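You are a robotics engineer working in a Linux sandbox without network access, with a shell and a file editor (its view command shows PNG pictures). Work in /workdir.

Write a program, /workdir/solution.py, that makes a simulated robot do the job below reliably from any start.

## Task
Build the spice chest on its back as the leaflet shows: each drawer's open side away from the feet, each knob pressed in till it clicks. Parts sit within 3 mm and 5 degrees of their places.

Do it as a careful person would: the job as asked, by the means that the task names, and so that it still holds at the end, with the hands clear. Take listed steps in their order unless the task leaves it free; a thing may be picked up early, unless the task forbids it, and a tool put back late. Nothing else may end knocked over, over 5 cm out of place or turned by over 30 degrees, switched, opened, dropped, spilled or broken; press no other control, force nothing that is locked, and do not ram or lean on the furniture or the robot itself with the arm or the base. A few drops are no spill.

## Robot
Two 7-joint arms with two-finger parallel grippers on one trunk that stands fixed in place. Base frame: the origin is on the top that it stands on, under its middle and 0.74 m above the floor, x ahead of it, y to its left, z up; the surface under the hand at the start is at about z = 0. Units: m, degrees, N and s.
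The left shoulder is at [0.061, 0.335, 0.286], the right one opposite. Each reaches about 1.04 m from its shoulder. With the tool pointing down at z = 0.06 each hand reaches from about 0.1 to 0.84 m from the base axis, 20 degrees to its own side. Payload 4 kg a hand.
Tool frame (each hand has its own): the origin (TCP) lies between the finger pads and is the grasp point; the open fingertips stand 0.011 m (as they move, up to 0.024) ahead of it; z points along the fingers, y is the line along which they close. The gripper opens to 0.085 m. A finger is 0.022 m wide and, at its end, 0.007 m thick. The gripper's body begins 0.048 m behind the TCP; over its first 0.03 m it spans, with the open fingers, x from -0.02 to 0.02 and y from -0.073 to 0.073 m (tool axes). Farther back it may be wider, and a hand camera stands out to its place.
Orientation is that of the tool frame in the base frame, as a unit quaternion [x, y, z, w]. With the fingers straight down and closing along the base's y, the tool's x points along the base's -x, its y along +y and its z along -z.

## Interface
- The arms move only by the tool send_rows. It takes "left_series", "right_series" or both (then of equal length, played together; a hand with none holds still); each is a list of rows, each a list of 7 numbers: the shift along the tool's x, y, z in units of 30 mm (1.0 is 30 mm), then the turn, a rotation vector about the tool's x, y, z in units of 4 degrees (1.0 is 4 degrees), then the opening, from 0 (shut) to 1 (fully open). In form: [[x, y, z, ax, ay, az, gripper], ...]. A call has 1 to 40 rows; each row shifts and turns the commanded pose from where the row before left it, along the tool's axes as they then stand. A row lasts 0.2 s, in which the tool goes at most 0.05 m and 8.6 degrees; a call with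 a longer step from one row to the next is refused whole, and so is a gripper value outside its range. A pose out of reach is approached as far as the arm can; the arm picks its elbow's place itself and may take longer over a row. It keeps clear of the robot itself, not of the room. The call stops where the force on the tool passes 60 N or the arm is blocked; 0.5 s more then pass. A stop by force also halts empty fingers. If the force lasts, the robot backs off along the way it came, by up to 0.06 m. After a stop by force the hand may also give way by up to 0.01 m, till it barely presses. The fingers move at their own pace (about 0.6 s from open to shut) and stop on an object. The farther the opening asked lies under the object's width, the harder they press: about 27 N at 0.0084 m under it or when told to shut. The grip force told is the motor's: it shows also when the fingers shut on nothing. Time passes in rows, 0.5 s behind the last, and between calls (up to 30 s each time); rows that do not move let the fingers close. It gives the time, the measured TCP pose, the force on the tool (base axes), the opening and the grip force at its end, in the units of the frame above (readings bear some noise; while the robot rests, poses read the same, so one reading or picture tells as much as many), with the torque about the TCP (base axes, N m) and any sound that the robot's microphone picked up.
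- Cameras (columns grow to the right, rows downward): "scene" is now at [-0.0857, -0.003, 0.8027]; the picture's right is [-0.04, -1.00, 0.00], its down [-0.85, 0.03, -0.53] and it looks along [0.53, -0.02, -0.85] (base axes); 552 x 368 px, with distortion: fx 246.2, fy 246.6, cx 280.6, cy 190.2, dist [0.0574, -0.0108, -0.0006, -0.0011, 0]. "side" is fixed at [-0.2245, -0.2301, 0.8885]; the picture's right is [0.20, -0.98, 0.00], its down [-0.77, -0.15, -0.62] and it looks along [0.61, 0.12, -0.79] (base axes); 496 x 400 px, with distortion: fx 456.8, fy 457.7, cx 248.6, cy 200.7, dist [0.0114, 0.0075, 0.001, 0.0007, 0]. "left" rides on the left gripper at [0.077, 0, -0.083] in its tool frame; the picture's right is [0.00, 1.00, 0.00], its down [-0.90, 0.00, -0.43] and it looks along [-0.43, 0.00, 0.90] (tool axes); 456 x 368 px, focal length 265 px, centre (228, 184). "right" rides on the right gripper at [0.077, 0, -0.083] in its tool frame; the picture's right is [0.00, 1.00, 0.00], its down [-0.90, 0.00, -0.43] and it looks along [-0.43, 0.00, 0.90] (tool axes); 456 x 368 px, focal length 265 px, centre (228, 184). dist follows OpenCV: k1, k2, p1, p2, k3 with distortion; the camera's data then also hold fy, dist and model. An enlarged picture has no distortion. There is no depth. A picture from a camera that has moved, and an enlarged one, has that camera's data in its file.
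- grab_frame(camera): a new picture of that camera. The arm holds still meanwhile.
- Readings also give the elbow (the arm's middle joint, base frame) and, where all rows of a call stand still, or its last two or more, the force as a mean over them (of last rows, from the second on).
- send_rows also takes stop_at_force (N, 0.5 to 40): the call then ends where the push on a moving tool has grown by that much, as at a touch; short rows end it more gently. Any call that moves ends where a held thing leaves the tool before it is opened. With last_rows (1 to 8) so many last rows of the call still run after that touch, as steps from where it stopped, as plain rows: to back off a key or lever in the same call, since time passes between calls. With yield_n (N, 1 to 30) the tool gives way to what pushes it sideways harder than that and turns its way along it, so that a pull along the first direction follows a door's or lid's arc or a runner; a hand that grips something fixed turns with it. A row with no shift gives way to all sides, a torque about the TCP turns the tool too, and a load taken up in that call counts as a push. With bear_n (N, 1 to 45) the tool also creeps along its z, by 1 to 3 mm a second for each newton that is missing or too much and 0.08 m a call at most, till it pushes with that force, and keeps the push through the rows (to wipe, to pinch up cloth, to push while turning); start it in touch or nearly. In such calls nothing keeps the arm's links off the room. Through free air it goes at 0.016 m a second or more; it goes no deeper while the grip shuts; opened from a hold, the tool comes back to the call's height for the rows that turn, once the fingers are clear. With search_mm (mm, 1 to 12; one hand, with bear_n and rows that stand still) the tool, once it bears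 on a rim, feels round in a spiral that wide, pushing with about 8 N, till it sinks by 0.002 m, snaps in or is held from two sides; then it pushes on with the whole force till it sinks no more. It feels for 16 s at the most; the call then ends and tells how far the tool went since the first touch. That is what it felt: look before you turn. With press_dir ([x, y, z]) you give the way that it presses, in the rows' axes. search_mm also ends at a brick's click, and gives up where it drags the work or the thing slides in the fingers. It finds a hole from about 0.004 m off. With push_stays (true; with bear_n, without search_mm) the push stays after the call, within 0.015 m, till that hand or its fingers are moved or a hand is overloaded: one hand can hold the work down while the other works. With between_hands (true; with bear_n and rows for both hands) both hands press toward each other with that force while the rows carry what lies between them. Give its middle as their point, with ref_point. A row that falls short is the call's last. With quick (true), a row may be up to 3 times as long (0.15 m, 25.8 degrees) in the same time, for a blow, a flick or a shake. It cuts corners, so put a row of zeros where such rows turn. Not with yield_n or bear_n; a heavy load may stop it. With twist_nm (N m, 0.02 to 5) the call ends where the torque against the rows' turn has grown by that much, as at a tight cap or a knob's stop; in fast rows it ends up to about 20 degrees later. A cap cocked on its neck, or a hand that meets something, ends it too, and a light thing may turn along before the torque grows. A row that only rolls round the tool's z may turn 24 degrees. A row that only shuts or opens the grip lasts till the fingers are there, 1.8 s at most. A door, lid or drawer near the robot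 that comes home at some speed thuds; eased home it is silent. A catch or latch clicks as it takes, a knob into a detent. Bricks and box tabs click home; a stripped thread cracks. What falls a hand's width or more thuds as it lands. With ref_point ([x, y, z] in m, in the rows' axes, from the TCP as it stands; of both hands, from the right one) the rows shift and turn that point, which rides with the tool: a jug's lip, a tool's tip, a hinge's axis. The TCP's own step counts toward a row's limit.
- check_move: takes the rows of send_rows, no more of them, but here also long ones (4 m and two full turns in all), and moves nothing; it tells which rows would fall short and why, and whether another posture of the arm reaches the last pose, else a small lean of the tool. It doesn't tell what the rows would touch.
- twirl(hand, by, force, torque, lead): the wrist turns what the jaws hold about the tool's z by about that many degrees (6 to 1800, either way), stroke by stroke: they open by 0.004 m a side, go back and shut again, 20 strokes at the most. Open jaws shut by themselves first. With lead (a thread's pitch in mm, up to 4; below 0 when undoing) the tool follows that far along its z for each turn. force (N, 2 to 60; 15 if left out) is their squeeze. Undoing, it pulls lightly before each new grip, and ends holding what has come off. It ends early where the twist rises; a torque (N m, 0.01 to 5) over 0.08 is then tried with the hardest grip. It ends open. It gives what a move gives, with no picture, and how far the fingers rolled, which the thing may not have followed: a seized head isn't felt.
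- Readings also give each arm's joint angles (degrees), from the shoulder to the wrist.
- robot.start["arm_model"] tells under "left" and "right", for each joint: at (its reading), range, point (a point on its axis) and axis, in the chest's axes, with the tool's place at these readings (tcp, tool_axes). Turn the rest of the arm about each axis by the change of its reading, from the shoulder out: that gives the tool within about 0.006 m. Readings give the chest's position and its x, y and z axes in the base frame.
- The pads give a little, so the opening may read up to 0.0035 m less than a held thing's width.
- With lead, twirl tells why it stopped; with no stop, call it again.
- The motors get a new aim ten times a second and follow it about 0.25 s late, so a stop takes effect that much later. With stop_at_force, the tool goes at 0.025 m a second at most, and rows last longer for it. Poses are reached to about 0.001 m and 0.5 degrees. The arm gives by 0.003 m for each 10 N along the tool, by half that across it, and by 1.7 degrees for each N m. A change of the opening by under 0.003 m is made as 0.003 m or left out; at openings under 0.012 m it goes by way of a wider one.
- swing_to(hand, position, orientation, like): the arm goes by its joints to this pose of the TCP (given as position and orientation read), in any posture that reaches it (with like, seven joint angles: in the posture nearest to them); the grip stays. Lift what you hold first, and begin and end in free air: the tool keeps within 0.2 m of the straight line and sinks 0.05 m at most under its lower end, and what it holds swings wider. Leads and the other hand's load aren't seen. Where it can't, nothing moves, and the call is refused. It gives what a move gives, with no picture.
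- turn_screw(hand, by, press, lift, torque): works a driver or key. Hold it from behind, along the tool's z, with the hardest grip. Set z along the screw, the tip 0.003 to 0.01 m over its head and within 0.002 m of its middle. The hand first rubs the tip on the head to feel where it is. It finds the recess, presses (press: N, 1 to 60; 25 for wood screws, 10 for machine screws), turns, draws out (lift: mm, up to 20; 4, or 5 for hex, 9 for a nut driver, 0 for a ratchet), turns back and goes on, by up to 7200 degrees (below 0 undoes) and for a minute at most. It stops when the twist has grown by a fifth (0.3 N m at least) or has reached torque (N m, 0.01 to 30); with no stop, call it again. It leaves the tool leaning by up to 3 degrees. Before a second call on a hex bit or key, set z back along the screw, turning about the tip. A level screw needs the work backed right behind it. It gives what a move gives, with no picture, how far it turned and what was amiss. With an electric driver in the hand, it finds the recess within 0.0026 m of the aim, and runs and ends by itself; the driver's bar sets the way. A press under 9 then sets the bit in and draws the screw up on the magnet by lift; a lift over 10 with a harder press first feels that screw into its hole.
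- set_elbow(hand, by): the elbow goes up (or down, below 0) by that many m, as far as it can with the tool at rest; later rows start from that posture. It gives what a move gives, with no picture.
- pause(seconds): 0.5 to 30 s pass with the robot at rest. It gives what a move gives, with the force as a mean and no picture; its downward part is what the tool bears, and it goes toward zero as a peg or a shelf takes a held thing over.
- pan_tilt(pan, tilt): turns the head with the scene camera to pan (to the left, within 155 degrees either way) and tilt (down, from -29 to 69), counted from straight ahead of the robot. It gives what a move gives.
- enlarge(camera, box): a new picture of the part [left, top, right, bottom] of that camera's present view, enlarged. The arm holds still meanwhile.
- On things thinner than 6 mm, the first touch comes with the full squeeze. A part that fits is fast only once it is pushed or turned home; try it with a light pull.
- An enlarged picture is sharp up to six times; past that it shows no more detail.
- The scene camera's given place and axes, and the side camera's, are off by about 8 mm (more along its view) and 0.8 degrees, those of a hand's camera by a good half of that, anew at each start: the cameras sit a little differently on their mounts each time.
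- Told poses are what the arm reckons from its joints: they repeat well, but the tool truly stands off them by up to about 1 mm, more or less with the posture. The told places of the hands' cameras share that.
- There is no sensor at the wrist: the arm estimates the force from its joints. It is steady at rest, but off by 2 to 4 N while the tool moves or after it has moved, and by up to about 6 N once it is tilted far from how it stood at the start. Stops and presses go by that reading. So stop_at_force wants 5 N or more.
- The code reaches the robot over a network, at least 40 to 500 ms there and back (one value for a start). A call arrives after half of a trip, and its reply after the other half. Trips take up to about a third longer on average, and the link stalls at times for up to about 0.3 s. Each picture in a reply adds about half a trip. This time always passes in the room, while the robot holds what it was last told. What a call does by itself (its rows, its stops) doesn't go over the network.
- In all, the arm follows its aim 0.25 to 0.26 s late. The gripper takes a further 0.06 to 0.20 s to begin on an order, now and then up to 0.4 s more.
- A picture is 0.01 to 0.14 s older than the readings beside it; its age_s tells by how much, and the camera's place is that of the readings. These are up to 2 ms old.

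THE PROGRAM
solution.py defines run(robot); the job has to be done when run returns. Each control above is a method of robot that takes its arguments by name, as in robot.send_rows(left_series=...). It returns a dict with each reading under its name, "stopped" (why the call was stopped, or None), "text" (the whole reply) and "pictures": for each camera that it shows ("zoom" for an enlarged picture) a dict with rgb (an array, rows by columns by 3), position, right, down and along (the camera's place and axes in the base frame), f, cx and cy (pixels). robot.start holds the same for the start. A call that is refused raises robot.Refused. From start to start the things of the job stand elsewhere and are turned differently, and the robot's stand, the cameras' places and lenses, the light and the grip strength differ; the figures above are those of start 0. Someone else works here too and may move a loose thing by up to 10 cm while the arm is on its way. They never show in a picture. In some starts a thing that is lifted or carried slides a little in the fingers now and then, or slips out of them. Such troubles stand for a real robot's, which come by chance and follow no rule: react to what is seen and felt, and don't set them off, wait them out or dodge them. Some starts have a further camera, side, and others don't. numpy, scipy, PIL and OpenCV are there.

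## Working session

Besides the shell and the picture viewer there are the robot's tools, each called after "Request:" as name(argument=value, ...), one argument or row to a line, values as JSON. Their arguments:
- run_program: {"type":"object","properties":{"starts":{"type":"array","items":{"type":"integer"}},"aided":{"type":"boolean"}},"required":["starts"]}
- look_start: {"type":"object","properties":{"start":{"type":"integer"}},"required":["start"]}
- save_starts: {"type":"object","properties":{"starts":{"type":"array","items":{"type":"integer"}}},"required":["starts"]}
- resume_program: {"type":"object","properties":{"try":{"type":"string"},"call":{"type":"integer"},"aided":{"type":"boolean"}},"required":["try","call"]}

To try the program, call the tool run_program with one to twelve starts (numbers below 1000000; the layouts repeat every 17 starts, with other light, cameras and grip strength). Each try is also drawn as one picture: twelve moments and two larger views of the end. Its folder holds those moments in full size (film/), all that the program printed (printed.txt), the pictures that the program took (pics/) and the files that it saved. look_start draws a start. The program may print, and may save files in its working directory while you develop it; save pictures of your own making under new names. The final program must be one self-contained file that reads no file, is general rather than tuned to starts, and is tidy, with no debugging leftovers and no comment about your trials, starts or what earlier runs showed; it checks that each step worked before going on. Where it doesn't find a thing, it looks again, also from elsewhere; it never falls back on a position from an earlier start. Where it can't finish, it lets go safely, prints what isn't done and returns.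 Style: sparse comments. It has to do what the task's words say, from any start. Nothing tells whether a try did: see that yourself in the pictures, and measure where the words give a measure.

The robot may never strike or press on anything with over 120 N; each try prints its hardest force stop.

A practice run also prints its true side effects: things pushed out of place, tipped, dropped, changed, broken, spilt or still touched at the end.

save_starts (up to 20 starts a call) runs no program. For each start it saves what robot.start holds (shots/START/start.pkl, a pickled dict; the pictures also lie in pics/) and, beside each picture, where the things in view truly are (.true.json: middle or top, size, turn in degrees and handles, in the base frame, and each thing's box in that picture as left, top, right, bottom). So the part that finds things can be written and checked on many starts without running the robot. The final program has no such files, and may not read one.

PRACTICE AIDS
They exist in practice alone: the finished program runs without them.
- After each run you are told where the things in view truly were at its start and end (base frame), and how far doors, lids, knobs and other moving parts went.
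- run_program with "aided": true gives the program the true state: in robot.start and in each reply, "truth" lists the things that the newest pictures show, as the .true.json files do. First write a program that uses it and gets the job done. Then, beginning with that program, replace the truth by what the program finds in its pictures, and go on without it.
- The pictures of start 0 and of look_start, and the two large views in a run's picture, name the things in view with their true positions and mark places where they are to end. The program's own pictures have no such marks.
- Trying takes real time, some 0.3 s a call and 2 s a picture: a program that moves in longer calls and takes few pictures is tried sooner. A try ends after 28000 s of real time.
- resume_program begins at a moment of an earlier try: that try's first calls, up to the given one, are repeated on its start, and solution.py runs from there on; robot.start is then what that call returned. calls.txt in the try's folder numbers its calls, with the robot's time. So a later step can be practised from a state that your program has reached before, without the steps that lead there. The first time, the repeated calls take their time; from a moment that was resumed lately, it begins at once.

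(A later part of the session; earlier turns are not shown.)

Request:
run_program(
  starts=[28,33,32,29,19,20],
  aided=true,
)

```text
start 28: the program ran to its end; ended at 1669 s after 827 calls; force stops 0; side effects: none; picture: runs/026_start28/film.png
truly, at the start (base frame, m): spice chest carcass middle [0.474, -0.12, 0.047], turned -90.0 degrees; single groove shelf middle [0.241, -0.026, 0.046], turned 3.0 degrees; double groove shelf middle [0.239, 0.016, 0.046], turned 3.0 degrees; wide divider middle [0.199, -0.07, 0.046], turned 3.0 degrees; narrow divider middle [0.289, -0.065, 0.046], turned 3.0 degrees; long drawer box middle [0.667, -0.269, 0.04], turned -107.0 degrees; deep drawer box middle [0.793, -0.153, 0.04], turned -63.0 degrees; deep drawer box middle [0.685, -0.101, 0.04], turned -31.0 degrees; shallow drawer box middle [0.72, 0.037, 0.04], turned 83.0 degrees; shallow drawer box middle [0.866, 0.053, 0.04], turned -104.0 degrees; turned walnut knob middle [0.281, -0.205, 0.008], turned -164.0 degrees; turned walnut knob middle [0.407, 0.079, 0.008], turned -161.0 degrees; turned walnut knob middle [0.558, 0.091, 0.008], turned -32.0 degrees; turned walnut knob middle [0.158, -0.16, 0.008], turned 26.0 degrees; turned walnut knob middle [0.204, -0.24, 0.008], turned -81.0 degrees; turned walnut knob middle [0.182, 0.08, 0.008], turned -1.0 degrees
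truly, at the end (base frame, m): spice chest carcass middle [0.474, -0.119, 0.047], turned -90.0 degrees; single groove shelf middle [0.461, -0.119, 0.046], turned -90.0 degrees; double groove shelf middle [0.513, -0.119, 0.046], turned 90.0 degrees; wide divider middle [0.487, -0.119, 0.046], turned 180.0 degrees; narrow divider middle [0.535, -0.119, 0.046], turned 180.0 degrees; long drawer box middle [0.432, -0.119, 0.046], turned -90.0 degrees; deep drawer box middle [0.487, -0.163, 0.046], turned -91.0 degrees; deep drawer box middle [0.488, -0.076, 0.046], turned -90.0 degrees; shallow drawer box middle [0.535, -0.076, 0.046], turned -90.0 degrees; shallow drawer box middle [0.535, -0.163, 0.046], turned -90.0 degrees; turned walnut knob middle [0.432, -0.163, 0.093], turned 75.0 degrees; turned walnut knob middle [0.432, -0.076, 0.093], turned -135.0 degrees; turned walnut knob middle [0.488, -0.076, 0.093], turned -120.0 degrees; turned walnut knob middle [0.535, -0.163, 0.093], turned -165.0 degrees; turned walnut knob middle [0.487, -0.163, 0.093], turned 29.0 degrees; turned walnut knob middle [0.535, -0.076, 0.093], turned 34.0 degrees
clock 1669.2 calls 827 pictures 155

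start 33: the program ran to its end; ended at 157 s after 67 calls; force stops 0; side effects: none; picture: runs/026_start33/film.png
truly, at the start (base frame, m): spice chest carcass middle [0.296, 0.23, 0.047], turned -90.0 degrees; single groove shelf middle [0.355, 0.494, 0.046], turned -93.0 degrees; double groove shelf middle [0.397, 0.492, 0.046], turned -93.0 degrees; wide divider middle [0.316, 0.541, 0.046], turned -93.0 degrees; narrow divider middle [0.311, 0.451, 0.046], turned -93.0 degrees; long drawer box middle [0.235, -0.077, 0.04], turned -105.0 degrees; deep drawer box middle [0.408, 0.061, 0.04], turned 140.0 degrees; deep drawer box middle [0.45, -0.058, 0.04], turned -133.0 degrees; shallow drawer box middle [0.131, 0.07, 0.04], turned 35.0 degrees; shallow drawer box middle [0.361, -0.214, 0.04], turned 80.0 degrees; turned walnut knob middle [0.211, 0.413, 0.008], turned -171.0 degrees; turned walnut knob middle [0.127, 0.487, 0.008], turned 60.0 degrees; turned walnut knob middle [0.451, 0.406, 0.008], turned -177.0 degrees; turned walnut knob middle [0.414, 0.271, 0.008], turned 98.0 degrees; turned walnut knob middle [0.15, 0.224, 0.008], turned -22.0 degrees; turned walnut knob middle [0.416, 0.359, 0.008], turned 149.0 degrees
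truly, at the end (base frame, m): spice chest carcass middle [0.296, 0.23, 0.047], turned -90.0 degrees; single groove shelf middle [0.355, 0.494, 0.046], turned -93.0 degrees; double groove shelf middle [0.397, 0.492, 0.046], turned -93.0 degrees; wide divider middle [0.316, 0.541, 0.046], turned -93.0 degrees; narrow divider middle [0.311, 0.451, 0.046], turned -93.0 degrees; long drawer box middle [0.235, -0.077, 0.04], turned -105.0 degrees; deep drawer box middle [0.408, 0.061, 0.04], turned 140.0 degrees; deep drawer box middle [0.45, -0.058, 0.04], turned -133.0 degrees; shallow drawer box middle [0.131, 0.07, 0.04], turned 35.0 degrees; shallow drawer box middle [0.361, -0.214, 0.04], turned 80.0 degrees; turned walnut knob middle [0.211, 0.413, 0.008], turned -171.0 degrees; turned walnut knob middle [0.127, 0.487, 0.008], turned 60.0 degrees; turned walnut knob middle [0.451, 0.406, 0.008], turned -177.0 degrees; turned walnut knob middle [0.414, 0.271, 0.008], turned 98.0 degrees; turned walnut knob middle [0.15, 0.224, 0.008], turned -22.0 degrees; turned walnut knob middle [0.416, 0.359, 0.008], turned 149.0 degrees
~~~~~~~~~~~^^^^^
  File "solution.py", line 1438, in circle
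    raise Trouble(f'the {arm.name} camera does not make out the carcass')
<run_path>.Trouble: the left camera does not make out the carcass

clock 156.1 calls 67 pictures 20

start 32: the program ran to its end; ended at 148 s after 66 calls; force stops 0; side effects: none; picture: runs/026_start32/film.png
truly, at the start (base frame, m): spice chest carcass middle [0.293, 0.227, 0.047], turned -90.0 degrees; single groove shelf middle [0.315, 0.507, 0.046], turned -90.0 degrees; double groove shelf middle [0.357, 0.508, 0.046], turned -90.0 degrees; wide divider middle [0.272, 0.552, 0.046], turned -90.0 degrees; narrow divider middle [0.273, 0.462, 0.046], turned -90.0 degrees; long drawer box middle [0.16, -0.058, 0.04], turned -101.0 degrees; deep drawer box middle [0.343, 0.02, 0.04], turned 113.0 degrees; deep drawer box middle [0.313, -0.089, 0.04], turned 40.0 degrees; shallow drawer box middle [0.468, 0.238, 0.04], turned -159.0 degrees; shallow drawer box middle [0.5, -0.129, 0.04], turned 148.0 degrees; turned walnut knob middle [0.132, 0.417, 0.008], turned 39.0 degrees; turned walnut knob middle [0.493, 0.327, 0.008], turned 17.0 degrees; turned walnut knob middle [0.198, 0.369, 0.008], turned 41.0 degrees; turned walnut knob middle [0.428, 0.444, 0.008], turned -12.0 degrees; turned walnut knob middle [0.193, 0.424, 0.008], turned 168.0 degrees; turned walnut knob middle [0.14, 0.16, 0.008], turned 83.0 degrees
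truly, at the end (base frame, m): spice chest carcass middle [0.293, 0.227, 0.047], turned -90.0 degrees; single groove shelf middle [0.315, 0.507, 0.046], turned -90.0 degrees; double groove shelf middle [0.357, 0.508, 0.046], turned -90.0 degrees; wide divider middle [0.272, 0.552, 0.046], turned -90.0 degrees; narrow divider middle [0.273, 0.462, 0.046], turned -90.0 degrees; long drawer box middle [0.16, -0.058, 0.04], turned -101.0 degrees; deep drawer box middle [0.343, 0.02, 0.04], turned 113.0 degrees; deep drawer box middle [0.313, -0.089, 0.04], turned 40.0 degrees; shallow drawer box middle [0.468, 0.238, 0.04], turned -159.0 degrees; shallow drawer box middle [0.5, -0.129, 0.04], turned 148.0 degrees; turned walnut knob middle [0.132, 0.417, 0.008], turned 39.0 degrees; turned walnut knob middle [0.493, 0.327, 0.008], turned 17.0 degrees; turned walnut knob middle [0.198, 0.369, 0.008], turned 41.0 degrees; turned walnut knob middle [0.428, 0.444, 0.008], turned -12.0 degrees; turned walnut knob middle [0.193, 0.424, 0.008], turned 168.0 degrees; turned walnut knob middle [0.14, 0.16, 0.008], turned 83.0 degrees
~~~~~~~~~~~^^^^^
  File "solution.py", line 1438, in circle
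    raise Trouble(f'the {arm.name} camera does not make out the carcass')
<run_path>.Trouble: the left camera does not make out the carcass

clock 147.8 calls 66 pictures 20

start 29: the program ran to its end; ended at 1480 s after 685 calls; force stops 0; side effects: none; picture: runs/026_start29/film.png
truly, at the start (base frame, m): spice chest carcass middle [0.152, 0.15, 0.047], turned -87.0 degrees; single groove shelf middle [0.318, 0.431, 0.046], turned -87.0 degrees; double groove shelf middle [0.36, 0.433, 0.046], turned -87.0 degrees; wide divider middle [0.274, 0.474, 0.046], turned -87.0 degrees; narrow divider middle [0.278, 0.384, 0.046], turned -87.0 degrees; long drawer box middle [0.216, -0.071, 0.04], turned -173.0 degrees; deep drawer box middle [0.368, 0.182, 0.04], turned -29.0 degrees; deep drawer box middle [0.488, -0.248, 0.04], turned -90.0 degrees; shallow drawer box middle [0.377, -0.092, 0.04], turned 151.0 degrees; shallow drawer box middle [0.397, 0.02, 0.04], turned 91.0 degrees; turned walnut knob middle [0.427, 0.386, 0.008], turned -106.0 degrees; turned walnut knob middle [0.14, 0.319, 0.008], turned 134.0 degrees; turned walnut knob middle [0.44, 0.263, 0.008], turned 93.0 degrees; turned walnut knob middle [0.406, 0.341, 0.008], turned 149.0 degrees; shelf rack middle [0.318, 0.431, 0.01], turned -87.0 degrees; leaflet middle [0.581, 0.244, 0.133], turned -91.0 degrees
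truly, at the end (base frame, m): spice chest carcass middle [0.152, 0.15, 0.047], turned -87.0 degrees; single groove shelf middle [0.138, 0.148, 0.046], turned -87.0 degrees; double groove shelf middle [0.19, 0.151, 0.046], turned -87.0 degrees; wide divider middle [0.164, 0.15, 0.046], turned -178.0 degrees; narrow divider middle [0.212, 0.152, 0.046], turned -177.0 degrees; long drawer box middle [0.109, 0.148, 0.046], turned -87.0 degrees; deep drawer box middle [0.162, 0.194, 0.046], turned -87.0 degrees; deep drawer box middle [0.167, 0.107, 0.046], turned -87.0 degrees; shallow drawer box middle [0.214, 0.109, 0.046], turned -87.0 degrees; shallow drawer box middle [0.211, 0.196, 0.046], turned -87.0 degrees; turned walnut knob middle [0.111, 0.105, 0.093], turned 47.0 degrees; turned walnut knob middle [0.214, 0.109, 0.093], turned -73.0 degrees; turned walnut knob middle [0.106, 0.191, 0.093], turned -87.0 degrees; turned walnut knob middle [0.167, 0.107, 0.093], turned -72.0 degrees; turned walnut knob middle [0.162, 0.194, 0.093], turned -72.0 degrees; turned walnut knob middle [0.211, 0.196, 0.093], turned 18.0 degrees
clock 1479.7 calls 685 pictures 116

start 19: the program ran to its end; ended at 2220 s after 1014 calls; force stops 0; side effects: none; picture: runs/026_start19/film.png
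truly, at the start (base frame, m): spice chest carcass middle [0.207, 0.16, 0.047], turned 7.0 degrees; single groove shelf middle [0.435, 0.497, 0.046], turned -82.0 degrees; double groove shelf middle [0.477, 0.502, 0.046], turned -82.0 degrees; wide divider middle [0.387, 0.536, 0.046], turned -82.0 degrees; narrow divider middle [0.399, 0.447, 0.046], turned -82.0 degrees; long drawer box middle [0.175, -0.058, 0.04], turned -104.0 degrees; deep drawer box middle [0.41, 0.113, 0.04], turned 93.0 degrees; deep drawer box middle [0.288, -0.04, 0.04], turned -69.0 degrees; shallow drawer box middle [0.438, -0.05, 0.04], turned 11.0 degrees; shallow drawer box middle [0.375, -0.21, 0.04], turned -78.0 degrees; turned walnut knob middle [0.157, 0.543, 0.008], turned 94.0 degrees; turned walnut knob middle [0.239, 0.361, 0.008], turned -5.0 degrees; turned walnut knob middle [0.385, 0.303, 0.008], turned -56.0 degrees; turned walnut knob middle [0.105, 0.511, 0.008], turned 74.0 degrees; turned walnut knob middle [0.122, 0.423, 0.008], turned -37.0 degrees; turned walnut knob middle [0.377, 0.357, 0.008], turned 131.0 degrees
truly, at the end (base frame, m): spice chest carcass middle [0.205, 0.163, 0.047], turned 7.0 degrees; single groove shelf middle [0.207, 0.149, 0.046], turned 7.0 degrees; double groove shelf middle [0.201, 0.201, 0.046], turned 7.0 degrees; wide divider middle [0.204, 0.175, 0.046], turned 97.0 degrees; narrow divider middle [0.198, 0.223, 0.046], turned -83.0 degrees; long drawer box middle [0.211, 0.12, 0.046], turned 7.0 degrees; deep drawer box middle [0.247, 0.18, 0.046], turned 7.0 degrees; deep drawer box middle [0.161, 0.169, 0.046], turned 7.0 degrees; shallow drawer box middle [0.155, 0.218, 0.046], turned 7.0 degrees; shallow drawer box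 middle [0.241, 0.228, 0.046], turned 7.0 degrees; turned walnut knob middle [0.241, 0.228, 0.093], turned -70.0 degrees; turned walnut knob middle [0.168, 0.114, 0.093], turned 95.0 degrees; turned walnut knob middle [0.254, 0.125, 0.093], turned -68.0 degrees; turned walnut knob middle [0.155, 0.218, 0.093], turned 7.0 degrees; turned walnut knob middle [0.161, 0.169, 0.093], turned -67.0 degrees; turned walnut knob middle [0.247, 0.18, 0.093], turned -54.0 degrees
clock 2219.8 calls 1014 pictures 192

start 20: the program ran to its end; ended at 1889 s after 932 calls; force stops 0; side effects: none; picture: runs/026_start20/film.png
truly, at the start (base frame, m): spice chest carcass middle [0.274, 0.23, 0.047], turned -81.0 degrees; single groove shelf middle [0.399, 0.493, 0.046], turned -88.0 degrees; double groove shelf middle [0.441, 0.495, 0.046], turned -88.0 degrees; wide divider middle [0.355, 0.537, 0.046], turned -88.0 degrees; narrow divider middle [0.359, 0.447, 0.046], turned -88.0 degrees; long drawer box middle [0.17, -0.063, 0.04], turned 67.0 degrees; deep drawer box middle [0.47, 0.196, 0.04], turned -33.0 degrees; deep drawer box middle [0.288, -0.186, 0.04], turned 142.0 degrees; shallow drawer box middle [0.366, -0.01, 0.04], turned -45.0 degrees; shallow drawer box middle [0.473, -0.078, 0.04], turned 26.0 degrees; turned walnut knob middle [0.133, 0.541, 0.008], turned 136.0 degrees; turned walnut knob middle [0.184, 0.597, 0.008], turned -83.0 degrees; turned walnut knob middle [0.205, 0.392, 0.008], turned 132.0 degrees; turned walnut knob middle [0.306, 0.627, 0.008], turned 25.0 degrees; turned walnut knob middle [0.457, 0.368, 0.008], turned -27.0 degrees; turned walnut knob middle [0.126, 0.238, 0.008], turned -109.0 degrees
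truly, at the end (base frame, m): spice chest carcass middle [0.274, 0.23, 0.047], turned -81.0 degrees; single groove shelf middle [0.261, 0.228, 0.046], turned -81.0 degrees; double groove shelf middle [0.312, 0.236, 0.046], turned -81.0 degrees; wide divider middle [0.286, 0.232, 0.046], turned 9.0 degrees; narrow divider middle [0.333, 0.239, 0.046], turned 9.0 degrees; long drawer box middle [0.231, 0.224, 0.046], turned -81.0 degrees; deep drawer box middle [0.28, 0.275, 0.046], turned -81.0 degrees; deep drawer box middle [0.293, 0.189, 0.046], turned -81.0 degrees; shallow drawer box middle [0.327, 0.283, 0.046], turned -81.0 degrees; shallow drawer box middle [0.34, 0.197, 0.046], turned -81.0 degrees; turned walnut knob middle [0.28, 0.275, 0.093], turned -23.0 degrees; turned walnut knob middle [0.34, 0.197, 0.093], turned -37.0 degrees; turned walnut knob middle [0.238, 0.181, 0.093], turned 24.0 degrees; turned walnut knob middle [0.327, 0.283, 0.093], turned -80.0 degrees; turned walnut knob middle [0.293, 0.189, 0.093], turned 39.0 degrees; turned walnut knob middle [0.225, 0.267, 0.093], turned -37.0 degrees
clock 1889.1 calls 932 pictures 168
```

```bash
cd /workdir && ls && wc -l src/*.py && cat br.sh && ./br.sh 026_start19 026_start20 026_start28 026_start29 | cut -c1-220 | head -80; cat runs/026_start32/log.txt | cut -c1-250 | tail -40
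```

```text
br.sh
build.sh
core.py
dev.py
dev_resume
dev_truth
ed.py
ef.py
hook_trials.py
kin.py
lg.sh
log.txt
m2.py
m3.py
m4.py
m5.py
m6.py
m_carc.py
mock.py
mont.py
pics
probe_lib.py
rec.py
runs
shots
solution.py
src
src_018
start0
summ.py
t_a.py
t_b.py
t_block.py
t_cal.py
t_det.py
t_escape.py
t_fall.py
t_feas.py
t_feas2.py
t_knobs.py
t_mock.py
t_plan.py
t_plan2.py
t_prep.py
t_route.py
t_scene.py
t_seek.py
t_sight.py
t_state.py
t_tmp.py
tail_collect.py
tail_dev.py
vv.py
   134 src/a_geom.py
   211 src/b_shapes.py
   157 src/c_arm.py
   267 src/d_vision.py
   274 src/e_rig.py
   160 src/f_find.py
   174 src/f_search.py
   302 src/g_survey.py
   246 src/h_grip.py
   386 src/i_build.py
  2311 total
#!/bin/bash
# br.sh folder: only the notable lines
python3 - "$@" <<'P'
import sys,re
for f in sys.argv[1:]:
    L=open(f'/workdir/runs/{f}/log.txt').read().split('\n'); print('==',f); pecks=0; out=[]
    for l in L:
        m=re.match(r'\[(\d+) (\d+)s\] (\w+) ?(.*)',l)
        if not m:
            if l.strip() and not l.startswith(('  call','calib')) and not re.match(r' *[~^]',l): print(l[:170])
            elif re.search('thud|pop|blocked|60 N|REFUSED|fell short',l): print(l[:120])
            continue
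        n,t,w,r=m.groups(); nums=[float(x) for x in re.findall(r'-?\d+\.?\d*(?:e-?\d+)?',r)]
        show=w=='block' and nums[0]<.75 and int(n)>58 or w in('TROUBLE','review','seek','route','swept') or w=='plan' and ('stopover' in r or 'meeting' in r or ' 1.0 ' not in r+' ' )
        show|= w=='hold' and (nums[1]<.62 or max(map(abs,nums[2:5]))>3.5) or w=='chest' and nums[0]<.7 or w=='home' and (nums[0]<.65 or max(map(abs,nums[1:4]))>1.7) or w=='sight' and (nums[0]<.6 or nums[1]>.1 or max(map(abs,nums[2:4]))>4) or w=='hole' and nums[0]<.8 or w=='retrace' and ('False' in r or nums[0]<.5) or w=='thumb' and 'snap' not in r
        if w=='step': step=r; pecks=0
        if w=='near': last=r
        if w=='down': pecks+=1
        if w=='step' or w=='done': pass
        if w=='down' and 'step' in dir():
            z=nums[0]
            if '[' not in r.split(' [')[0] and len(nums)==4 and z>(-4.2 if int(step)>8 else -5.4): show=True
        if show: print(f'{n}/{step if "step" in dir() else ""}',w,r[:150])
    print('last',[l for l in L if l.startswith('[')][-1][:80])
P
== 026_start19
131/1 hold 2 0.6098 [ 0.31  0.34 -0.45  0.13 -0.26 -0.  ] 0.6098
175/2 down -4.1869 [0.4 1.6 3.4]
176/2 down -5.0869 [-0.1  0.9  4.2]
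187/2 down -4.5832 [-1.  -0.5  1.4]
196/2 home 0.25 [-0.23  0.48  0.02 -0.02 -0.47  0.07]
219/2 review [0.21 0.17 0.12] wide divider lost [('wide divider', ([206.0, 172.0, 119.0], 97, 0))] ('wide divider', [0.205, 0.172, 0.121], -82.0, 1)
219/2 block 0.0 None
219/2 seek wide divider ([206.0, 171.0, 120.0], 98, 1) 0.8797 0.0 5.0 [356.25 348.99 347.   343.09 342.65 331.14]
219/2 plan wide divider left 4.382 1.0 stopover 
265/2 hold 2 0.8779 [-1.36  0.23 -7.67  0.03  0.59 -0.54] 0.6693
273/2 down -4.5215 [-0.6 -1.3  2.8]
274/2 down -5.1215 [-1.1 -1.  12.2]
286/2 down -4.0815 [ 0.8 -2.2  2.6]
287/2 down -4.8815 [ 0.6 -1.9  3.9]
298/2 down -0.5916 [ 0.8 -1.7  1.8]
310/2 down -3.9887 [ 0.3 -0.9  3.4]
311/2 down -5.0887 [-0.1 -0.6  2.7]
387/4 TROUBLE a long drawer slipped out of the left hand lost [('long drawer', ([175.0, -58.0, 120.0], -104, 0))]
409/4 review [ 0.18 -0.06  0.12] long drawer lost [('long drawer', ([175.0, -58.0, 120.0], -104, 0))] ('long drawer box', [0.185, -0.066, 0.04], -100.0, 0)
409/4 block 0.0 None
461/5 TROUBLE the right hand did not get hold of a deep drawer lost [('deep drawer', ([289.0, -41.0, 40.0], -70, 0))]
477/5 review [ 0.29 -0.04  0.04] deep drawer lost [('deep drawer', ([289.0, -41.0, 40.0], -70, 0))] ('deep drawer box', [0.41, 0.113, 0.04], 93.0, 0) ('deep drawer
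477/5 block 0.0 None
514/6 TROUBLE a deep drawer slipped out of the right hand lost [('deep drawer', ([411.0, 112.0, 104.0], 93, 0))]
538/6 review [0.41 0.11 0.1 ] deep drawer lost [('deep drawer', ([411.0, 112.0, 104.0], 93, 0))] ('deep drawer box', [0.414, 0.105, 0.04], 96.0, 0) ('deep drawer b
538/6 block 0.0 None
591/7 home 0.5532 [ 0.34 -0.06 -0.76  0.    0.39  0.05]
622/8 home 0.6026 [ 0.07  0.03 -0.26 -0.    0.04  0.02]
623/9 plan knob left 4.6667 1.0 stopover 
  call 640 send_rows heard: thud stopped in row 12 (left hand): the held thing left the tool
640/9 TROUBLE a knob slipped out of the left hand lost [('knob', ([356.0, -80.0, 179.0], -60, 78))]
662/9 review [ 0.36 -0.08  0.18] knob lost [('knob', ([356.0, -80.0, 179.0], -60, 78))] ('turned walnut knob', [0.157, 0.543, 0.008], 94.0, 78) ('turned walnut kno
662/9 block 0.0 None
662/9 plan knob left 5.684 1.0 stopover 
696/9 TROUBLE a knob slipped out of the right hand lost [('knob', ([344.0, -72.0, 128.0], -30, 76))]
712/9 review [ 0.34 -0.07  0.13] knob lost [('knob', ([344.0, -72.0, 128.0], -30, 76))] ('turned walnut knob', [0.157, 0.543, 0.008], 94.0, 78) ('turned walnut kno
712/9 block 0.0 None
740/10 plan knob right 4.0 1.0 stopover 
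791/11 plan knob left 5.3333 1.0 stopover 
871/13 plan knob left 4.6667 1.0 stopover 
928/14 plan knob left 5.7856 1.0 stopover 
942/14 TROUBLE the left hand did not get hold of a knob lost [('knob', ([158.0, 543.0, 8.0], 146, 77))]
963/14 review [0.16 0.54 0.01] knob lost [('knob', ([158.0, 543.0, 8.0], 146, 77))] ('turned walnut knob', [0.163, 0.541, 0.008], 109.0, 77) ('turned walnut knob', 
963/14 plan knob left 5.3333 1.0 stopover 
last [1011 2208s] done turned walnut knob [ 0.38 -1.02 -8.12] -47.0 0
== 026_start20
116/0 down -4.5173 [-0.9 -1.   0.7]
147/1 hold 2 0.7972 [-0.1   0.54 -6.28  0.28  0.26  0.  ] 0.4566
187/2 hold 2 0.6122 [-0.59  0.17  0.44  0.12  0.15  0.06] 0.6122
192/2 hold 2 0.6104 [ 0.27 -0.11 -0.04  0.03 -0.16  0.18] 0.6104
277/4 hold 2 0.7407 [ 0.07  0.13 -6.96 -0.08  0.18 -0.01] 0.3681
387/7 home 0.6026 [-0.   -0.21 -0.75  0.01  0.32 -0.03]
416/8 home 0.6159 [-0.12 -0.5  -0.24  0.02 -0.45 -0.01]
417/9 plan knob right 6.3126 1.0 stopover 
491/10 plan knob left 5.3333 1.0 stopover 
556/11 plan knob left 4.0 1.0 stopover 
  call 572 send_rows heard: thud stopped in row 12 (left hand): the held thing left the tool
572/11 TROUBLE a knob slipped out of the left hand lost [('knob', ([437.0, 168.0, 150.0], -12, 77))]
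589/11 review [0.44 0.17 0.15] knob lost [('knob', ([437.0, 168.0, 150.0], -12, 77))] ('turned walnut knob', [0.133, 0.541, 0.008], 136.0, 78) ('turned walnut knob'
589/11 block 0.0 None
589/11 plan knob left 4.6667 1.0 stopover 
603/11 TROUBLE a knob slipped out of the left hand lost [('knob', ([217.0, -72.0, 47.0], 151, 78))]
619/11 review [ 0.22 -0.07  0.05] knob lost [('knob', ([217.0, -72.0, 47.0], 151, 78))] ('turned walnut knob', [0.133, 0.541, 0.008], 136.0, 78) ('turned walnut kno
619/11 block 0.0 None
  call 670 send_rows heard: thud stopped in row 11 (left hand): the held thing left the tool
670/12 TROUBLE a knob slipped out of the left hand lost [('knob', ([476.0, -99.0, 198.0], -57, 71))]
695/12 review [ 0.48 -0.1   0.2 ] knob lost [('knob', ([476.0, -99.0, 198.0], -57, 71))] ('turned walnut knob', [0.28, 0.275, 0.093], -23.0, 0) ('turned walnut knob
695/12 block 0.0 None
695/12 seek knob ([328.0, 35.0, 150.0], -178, 118) 0.5635 0.0 1.0 [21.99 19.08 18.14 15.98 15.89 14.91]
695/12 plan knob right 3.5091 1.0 stopover 
699/12 sight 0.0366 1.0 [ 0.03 -0.    0.04  0.   -0.01  0.  ]
699/12 TROUBLE a knob is not where it was lost [('knob', ([328.0, 35.0, 150.0], -178, 118))]
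713/12 review [0.33 0.04 0.15] knob lost [('knob', ([328.0, 35.0, 150.0], -178, 118))] ('turned walnut knob', [0.28, 0.275, 0.093], -23.0, 0) ('turned walnut knob',
713/12 block 0.0 None
713/12 plan knob right 4.0 1.0 stopover 
782/13 hole 0.4333 [-2.29  6.86  0.37]
782/13 TROUBLE a hole is not where it should be
806/13 review [0.27 0.23 0.05] knob
  call 819 send_rows heard: thud stopped in row 5 (left hand): the held thing left the tool
Traceback (most recent call last):
  File "solution.py", line 2390, in run
    b.build()
    ~~~~~~~^^
  File "solution.py", line 2302, in build
    self.take_stock()
    ~~~~~~~~~~~~~~~^^
  File "solution.py", line 1667, in take_stock
    views = self.begin()
  File "solution.py", line 1412, in begin
    views += self.circle(arm)
             ~~~~~~~~~~~^^^^^
  File "solution.py", line 1438, in circle
    raise Trouble(f'the {arm.name} camera does not make out the carcass')
<run_path>.Trouble: the left camera does not make out the carcass
calibration [array([-1.88,  1.01,  2.76,  0.44, -0.1 , -0.37]), array([ 1.88, -2.07, -3.4 , -0.01, -0.47,  0.31]), array([0., 0., 0., 0., 0., 0.])]
```

```bash
cd /workdir && cat src/g_survey.py
```

```text
# ---------------------------------------------------------------- finding the kit

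QUARTERS = [Box.between((x0, y0, 0), (x1, y1, 0.09)).corners()
            for x0, x1 in ((-0.1, 0.42), (0.36, 0.95)) for y0, y1 in ((-0.45, 0.12), (0.06, 0.66))]
LOOKOUTS = [(0, -0.12), (0, 0.12), (0.2, 0.25), (0.2, -0.22), (0.15, 0.55), (0.45, 0.45), (0.45, 0.15), (0.45, -0.12),
            (0.4, -0.42), (0.75, -0.25), (0.8, 0.05), (0.72, 0.35), (0.22, 0), (0.1, -0.52), (-0.08, 0.5)]


class Surveyor(Rig):
    def begin(self):
        """Finds the carcass and the leaflet, and learns how the cameras sit on their mounts."""
        for arm in self.arms:
            self.move(arm, raised(arm.T, max(0.36 - arm.T[2, 3], 0)))
        for arm in self.arms:
            self.park(arm)
        pan = self.robot.start['head pan, tilt'][0]
        for aside, tilt in ((0, 56), (-15, 52), (15, 60)):
            self.call('pan_tilt', pan=pan + aside, tilt=tilt)
            self.call('pause', seconds=0.5)
            whole = self.look('scene')
            whole.camera.learn_tint([whole])
            easel, _ = find_easel(whole)
            chest, share = find_carcass(whole, Plan(cell=0.004))
            if easel is not None and share > 0.6:
                break
        else:
            raise Trouble('the carcass or the leaflet is not to be seen')
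        self.easel, self.chest = Thing(EASEL, easel), Thing(CARCASS, levelled(chest))
        self.things, self.unknown = [self.easel, self.chest], [ANYTHING]
        close = self.look('scene', CARCASS.bounds.moved(chest).corners(0.02))
        views = [self.look('scene', corners) for corners in QUARTERS]
        for arm in self.arms[::-1]:
            views += self.circle(arm)
            for x, y in ((0.65, 0.13), (0.25, 0.15), (0.25, 0.45)) if arm.side > 0 else ((0.65, -0.12), (0.25, -0.2)):
                views += self.overlook((x, y, 0), 0.45, [arm])
        calibrate(self.chest.T, [close], FIXED)
        self.easel.T = fit(EASEL, levelled(easel), views, reach=0.012, doubt=(0.01, 0.01, 0.001, 0.005, 0.005, 0.03))[0]
        return views

    def circle(self, arm):
        """Calibrates the hand's camera on the carcass, with the hand turned, leant and set off in several ways."""
        target = apply(self.chest.T, (0, 0, RIM))
        ways = [(-10, 0), (20, 0.08), (-10, 0), (20, -0.08)]
        options = []
        for lean, aside in ways:
            poses = [[T @ shift(y=aside)] for T in viewpoints(target, [0.25], [lean], range(0, 360, 15))]
            options.append([Q[0] for Q in self.postures(arm, poses, FULL_OPENING) if Q is not None])
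        views = []
        for spread in (2.4, 1.6):
            for own, roll in zip(options, np.linspace(-spread, spread, 4) * (1 if arm.q[6] < 0 else -1)):
                misfit = lambda q: abs(q[6] - roll) + abs(q[2]) + 0.7 * all(q is not other for other in own)
                self.travel(arm, min(sum(options, []), key=misfit))
                views.append(self.look(arm.name, CARCASS.bounds.moved(self.chest.T).corners(0.025)))
            T, share = calibrate(self.chest.T, views)
            if share > 0.8:
                self.chest.T = levelled(T)
                views[0].camera.learn_tint(views, self.boxes())
                return views
        raise Trouble(f'the {arm.name} camera does not make out the carcass')

    def overlook(self, target, distance, arms=None):
        poses = viewpoints(target, [distance], [0, 15, 30, 45])
        arm = self.visit(poses, arms, penalties=np.repeat([0, 1, 2, 4], len(poses) // 4))
        return [self.look(arm.name)] if arm else []

    def face(self, thing, sides, height, steep, distance=0.23, arms=None, axis=1):
        """Brings a hand's camera before a long face of an upright thing, or an end; returns its arm, or None."""
        T, (a, b) = thing.T @ spin('z', 90 * axis - 90), thing.shape.half[[1 - axis, axis]]
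        boxes, poses, penalties = self.boxes(thing), [], []
        for holder in self.arms:
            if holder.held:
                boxes += [Box(shift(*sphere[:3]), [0.75 * sphere[3]] * 3) for sphere in holder.spheres(holder.q, False)]
        for side, lean, turn in itertools.product(sides, (steep, steep - 10, steep + 15, 8 - steep), range(-45, 46, 15)):
            probes = apply(T, [(x * min(a, 0.03), side * b, height) for x in (-1, 1)])
            pose, = viewpoints(probes.mean(0), [distance], [lean], [heading(T[:3, 0]) - 90 * side * np.sign(lean) + turn])
            if not any(box.hides(apply(pose, CAMERA[:3, 3]), probes).any() for box in boxes):
                poses.append(pose)
                penalties.append(abs(turn) / 20 + (lean != steep))
        return self.visit(poses, arms, penalties=penalties)

    def close_up(self, arm, thing):
        return self.look(arm.name, thing.shape.bounds.moved(thing.T).corners(0.012))

    def loose(self, *shapes):
        return [thing for thing in self.things if thing.shape in shapes and thing.seat is None]

    def notice(self, views):
        """Takes note of the drawers and knobs in the views that are not yet known."""
        if sum(thing.shape in DRAWERS for thing in self.things) < 5:
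            self.things += find_drawers(views, self.boxes(), Plan(cell=0.002))
        self.notice_knobs(views)

    def notice_block(self, views, centre, radius=0.25):
        old = self.loose(BLOCK)
        plan = Plan(np.r_[centre[:2] - radius, centre[:2] + radius])
        block, share = find_green(BLOCK, views, self.boxes(*old), plan)
        self.log('block', share, block and block.middle * 1000)
        if share > (0.6 if old else 0):
            self.things = [thing for thing in self.things if thing not in old] + [block]

    def notice_knobs(self, views):
        self.things += find_knobs(views, self.boxes())[:self.missing(KNOB)]

    def missing(self, shape):
        return max(KIT[shape] - sum(thing.shape is shape for thing in self.things), 0)

    def surround(self, centre, count=5):
        """Pictures of a place from sides that lie far apart."""
        target = np.r_[centre[:2], 0.05]
        poses = viewpoints(target, [0.31], (0, 22, -22, 40, -35))
        poses = [T for T in poses if not any(box.hides(apply(T, CAMERA[:3, 3]), target) for box in self.easel.boxes())]
        ways, sights = self.vantages(poses, None, FULL_OPENING), np.array([T[:3, :3] @ SIGHT for T in poses])
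        novelty, views = 1 + 3 * (-sights[:, 2] - 1), []
        for n in range(count * bool(ways)):
            i, arm, q = max(ways, key=lambda way: 9 * novelty[way[0]] - self.toil(*way[1:]))
            novelty = np.minimum(novelty if n else 0.8, norm(sights - sights[i], axis=1))
            with contextlib.suppress(NoWay):
                self.travel(arm, q, FULL_OPENING)
                views.append(self.look(arm.name))
        return views

    def place_chest(self, T):
        self.chest.T = T
        for thing in self.things:
            if thing.seat is not None:
                thing.T = T @ thing.seat

    def retrace(self, thing, views):
        """Measures a known thing anew, and forgets a part that is gone."""
        shape, boxes = thing.shape, self.boxes(thing)
        if shape is CARCASS:
            boxes = self.boxes(thing, *[part for part in self.things if part.seat is not None])
        if emptiness(shape, thing.T, views, boxes)[1] < 0.6:
            return
        if shape is RACK:
            boards = [board for board in self.loose(*BOARDS) if not board.fallen
                      and RACK.bounds.moved(thing.T).distance(board.T[:3, 3]) < 0]
            T, share = roam(shape, thing.T, views, self.boxes(thing, *boards))
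            for each in boards + [thing] if share > 0.5 else ():
                each.T = T @ inv(thing.T) @ each.T
        elif shape is CARCASS:
            T, share = roam(shape, levelled(thing.T), views, boxes)
            self.place_chest(T if share > 0.5 else thing.T)
        else:
            T, share = (fit(shape, thing.T, views, boxes, 0.004, FREE, slack=0.001) if thing.fallen
                        else settle(shape, thing.T, views, boxes, 0.012))
            thing.T = T if share > 0.5 else thing.T
            if emptiness(shape, thing.T, views, boxes)[0] > 0.12 or share < 0.25:
                self.forget(thing)
        self.log('retrace', shape.name, share, thing in self.things)

    def seek(self, shape, views, centre):
        """Searches the views for a part that may have fallen in any way."""
        boxes = self.boxes()
        seats = [self.chest.T @ seat for each, seat in STEPS if each is shape]
        guesses = [raised(T, z) for T in seats for z in (0, 0.03, 0.06) if norm(T[:2, 3] - centre[:2]) < 0.1]
        poses, scores = search(shape, views, self.things, centre, guesses)
        doubt = FREE[:5] + (0.001,) if shape is KNOB else FREE
        polish = lambda starts: max((fit(shape, T, views, boxes, 0.003, doubt, slack=0.001) for T in starts),
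                                    key=lambda each: each[1] - emptiness(shape, each[0], views, boxes)[0])
        T, _ = polish([upward(shape, T, views, boxes) for T in poses[:3]])
        T, share = polish([T] + [T @ shift(*axis * step) for axis in np.eye(3)[::2] for step in (-0.014, -0.007, 0.007, 0.014)])
        empty, seen = emptiness(shape, T, views, boxes)
        self.log('seek', shape, T, share, empty, seen, scores)
        if share > 0.55 and empty < 0.12 and seen > 0.3:
            thing = Thing(shape, T)
            if shape is not KNOB and not thing.fallen:
                thing.T = levelled(T, FLOOR * (T[2, 3] > FLOOR / 2))
            self.things.append(thing)

    def review(self, centre, shape):
        """Looks at a place from all round for a part, and brings what is known of the things there up to date."""
        self.unknown.append(Box(flat(*centre[:2]), (0.17, 0.17, 0.19)))
        try:
            views = self.surround(centre)
        finally:
            self.unknown.pop()
        if not views:
            return
        near = [thing for thing in self.things if thing.seat is None and thing is not self.easel
                and thing.shape.bounds.moved(thing.T).distance(np.r_[centre[:2], 0.01]) < 0.15]
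        self.log('review', centre, shape.name)
        for thing in sorted(near, key=lambda each: -each.shape.half.prod() - (each.shape is RACK)):
            if thing.shape is KNOB:
                self.forget(thing)
            elif thing.shape is not BLOCK:
                self.retrace(thing, views)
        self.notice_block(views, centre)
        self.things += find_drawers(views, self.boxes(), Plan(cell=0.002)) if any(map(self.missing, DRAWERS)) else []
        for each in sorted({shape} | {thing.shape for thing in near}, key=lambda each: -norm(each.half)):
            if each is not KNOB and self.missing(each):
                self.seek(each, views, centre)
        self.notice_knobs(views)
        if shape is KNOB and self.missing(KNOB):
            self.seek(KNOB, views, centre)
        self.recognise()

    def recognise(self):
        """A part that stands just under where a lost one was last is that one, and faces the same way."""
        for old, thing, turn in itertools.product(list(self.lost), self.things, (0, 180)):
            T = thing.T @ spin('z', turn)
            if old in self.lost and old.shape is thing.shape and norm((old.middle - thing.middle)[:2]) < 0.015:
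                if thing.shape is KNOB or gap(old.T, T)[1] < 20:
                    self.lost.remove(old)
                    thing.failures = old.failures
                    if old.known and not thing.known:
                        thing.T, thing.known = T, True
        self.lost = [thing for thing in self.lost if self.missing(thing.shape)]

    def strays(self, view, shape):
        """The places of patches in the part's colour that nothing known accounts for."""
        _, _, stats, centres = cv2.connectedComponentsWithStats(Clues(view, shape.colour, self.things).stray.astype(np.uint8))
        spots = view.onto(centres, 0.02)
        areas = stats[:, 4] * (norm(spots - view.T[:3, 3], axis=1) / view.f) ** 2 / (4 * shape.half[0] * shape.half[2])
        plausible = (areas > 0.15) & (areas < 3) & (spots[:, :2] > AREA[:2]).all(1) & (spots[:, :2] < AREA[2:]).all(1)
        return list(spots[plausible])

    def hunt(self, shape, found):
        """Looks from one place after another till the test is met, first where such a part was last seen."""
        trail = [thing.middle for thing in self.lost[::-1] if thing.shape is shape]
        spots = sorted(LOOKOUTS, key=lambda spot: norm(spot - trail[0][:2])) if trail else LOOKOUTS
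        leads, searched = trail[:2], []
        for spot in spots + [None]:
            for lead in leads:
                if not found() and all(norm((lead - other)[:2]) > 0.06 for other in searched):
                    self.review(lead, shape)
                    searched.append(lead)
            if found():
                return
            views = self.overlook((*spot, 0), 0.36) if spot else []
            self.notice(views)
            leads = [lead for view in views if (trail or shape is KNOB) and not found() for lead in self.strays(view, shape)]
        raise NotFound(f'a {shape.name} is not to be found')

    def find_rack(self, views):
        """Finds the rack and tells the boards in it."""
        rack, _ = find_green(RACK, views, self.boxes(), Plan())
        for spot in [None] * 3 + LOOKOUTS:
            views = self.overlook(rack.middle if rack else (*(spot or LOOKOUTS[-3]), 0), 0.33)
            rack = find_green(RACK, views, self.boxes(), Plan())[0] if views else None
            if rack:
                boards, share = find_boards(rack.T, views, self.boxes() + rack.boxes())
                if share > 0.5:
                    self.things += [rack] + boards
                    return self.tell_shelves(rack.middle)
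        raise Trouble('the rack with its boards is not to be found')

    def tell_shelves(self, first):
        """The shelf with a plain face has a single groove; its frame is turned to face the groove."""
        shelves = sorted(self.loose(SINGLE_SHELF, DOUBLE_SHELF), key=lambda each: norm(each.middle - first))
        for steep, shelf, side in itertools.product((24, 14), [each for each in shelves if not each.fallen], (1, -1)):
            arm = self.face(shelf, [side], 0.06, steep)
            if arm:
                view, boxes = self.close_up(arm, shelf), self.boxes(shelf)
                T, share = settle(shelf.shape, levelled(shelf.T, shelf.T[2, 3]), [view], boxes, 0.006)
                depth = grooved(Thing(shelf.shape, T), side, view, boxes)
                self.log('groove', side, share, depth)
                if share > 0.6 and depth is not None and depth < 0.08:
                    for each in shelves:
                        each.shape, each.known = SINGLE_SHELF if each is shelf else DOUBLE_SHELF, True
                    shelf.T = T @ spin('z', 180 * (side > 0))
                    return
        raise Trouble('the shelves cannot be told apart')

    def tell_drawer(self, drawer):
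        """Checks the drawer's kind and turns its frame to face the open side."""
        base = self.busy.base - drawer.middle
        first = 1 if drawer.T[:3, 1] @ base > 0 else -1
        for steep, side in itertools.product((32, 50), (first, -first)):
            arm = self.face(drawer, [side], 0.04, steep)
            if arm:
                view, boxes = self.close_up(arm, drawer), self.boxes(drawer)
                kinds = [LONG_DRAWER] if drawer.shape is LONG_DRAWER else [DEEP_DRAWER, SHALLOW_DRAWER]
                fits = [(*settle(shape, levelled(drawer.T), [view], boxes), shape) for shape in kinds]
                T, share, shape = max(fits, key=lambda each: each[1])
                if share < 0.7:
                    self.forget(drawer)
                    raise Trouble(f'a {shape.name} is not where it was')
                drawer.shape, drawer.T = shape, T
                depth = hollow(drawer, side, view, boxes)
                self.log('hollow', shape.name, side, share, depth)
                if depth is not None and not 0.06 < depth < 0.15:
                    drawer.T, drawer.known = T @ spin('z', 180 * ((side > 0) != (depth > 0.1))), True
                    return
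        raise Trouble(f'the open side of a {drawer.shape.name} is not to be seen')

    def take_stock(self):
        views = self.begin()
        self.things += find_drawers(views, self.boxes(), Plan(cell=0.002))
        self.notice_block(views, np.array([0.4, 0.1]), 0.7)
        self.find_rack(views)
        spot = (self.loose(BLOCK) or self.loose(RACK))[0].middle
        close = self.surround(spot, 2)
        self.notice_block(close, spot)
        views += close
        self.notice_knobs(views)
        self.hunt(DEEP_DRAWER, lambda: len(self.loose(*DRAWERS)) >= 5)
        self.unknown = []
        corners = np.vstack([box.corners() for box in self.boxes()] + [arm.base for arm in self.arms])
        self.ground = cv2.convexHull(corners[corners[:, 2] < 0.01, :2].astype(np.float32))
```

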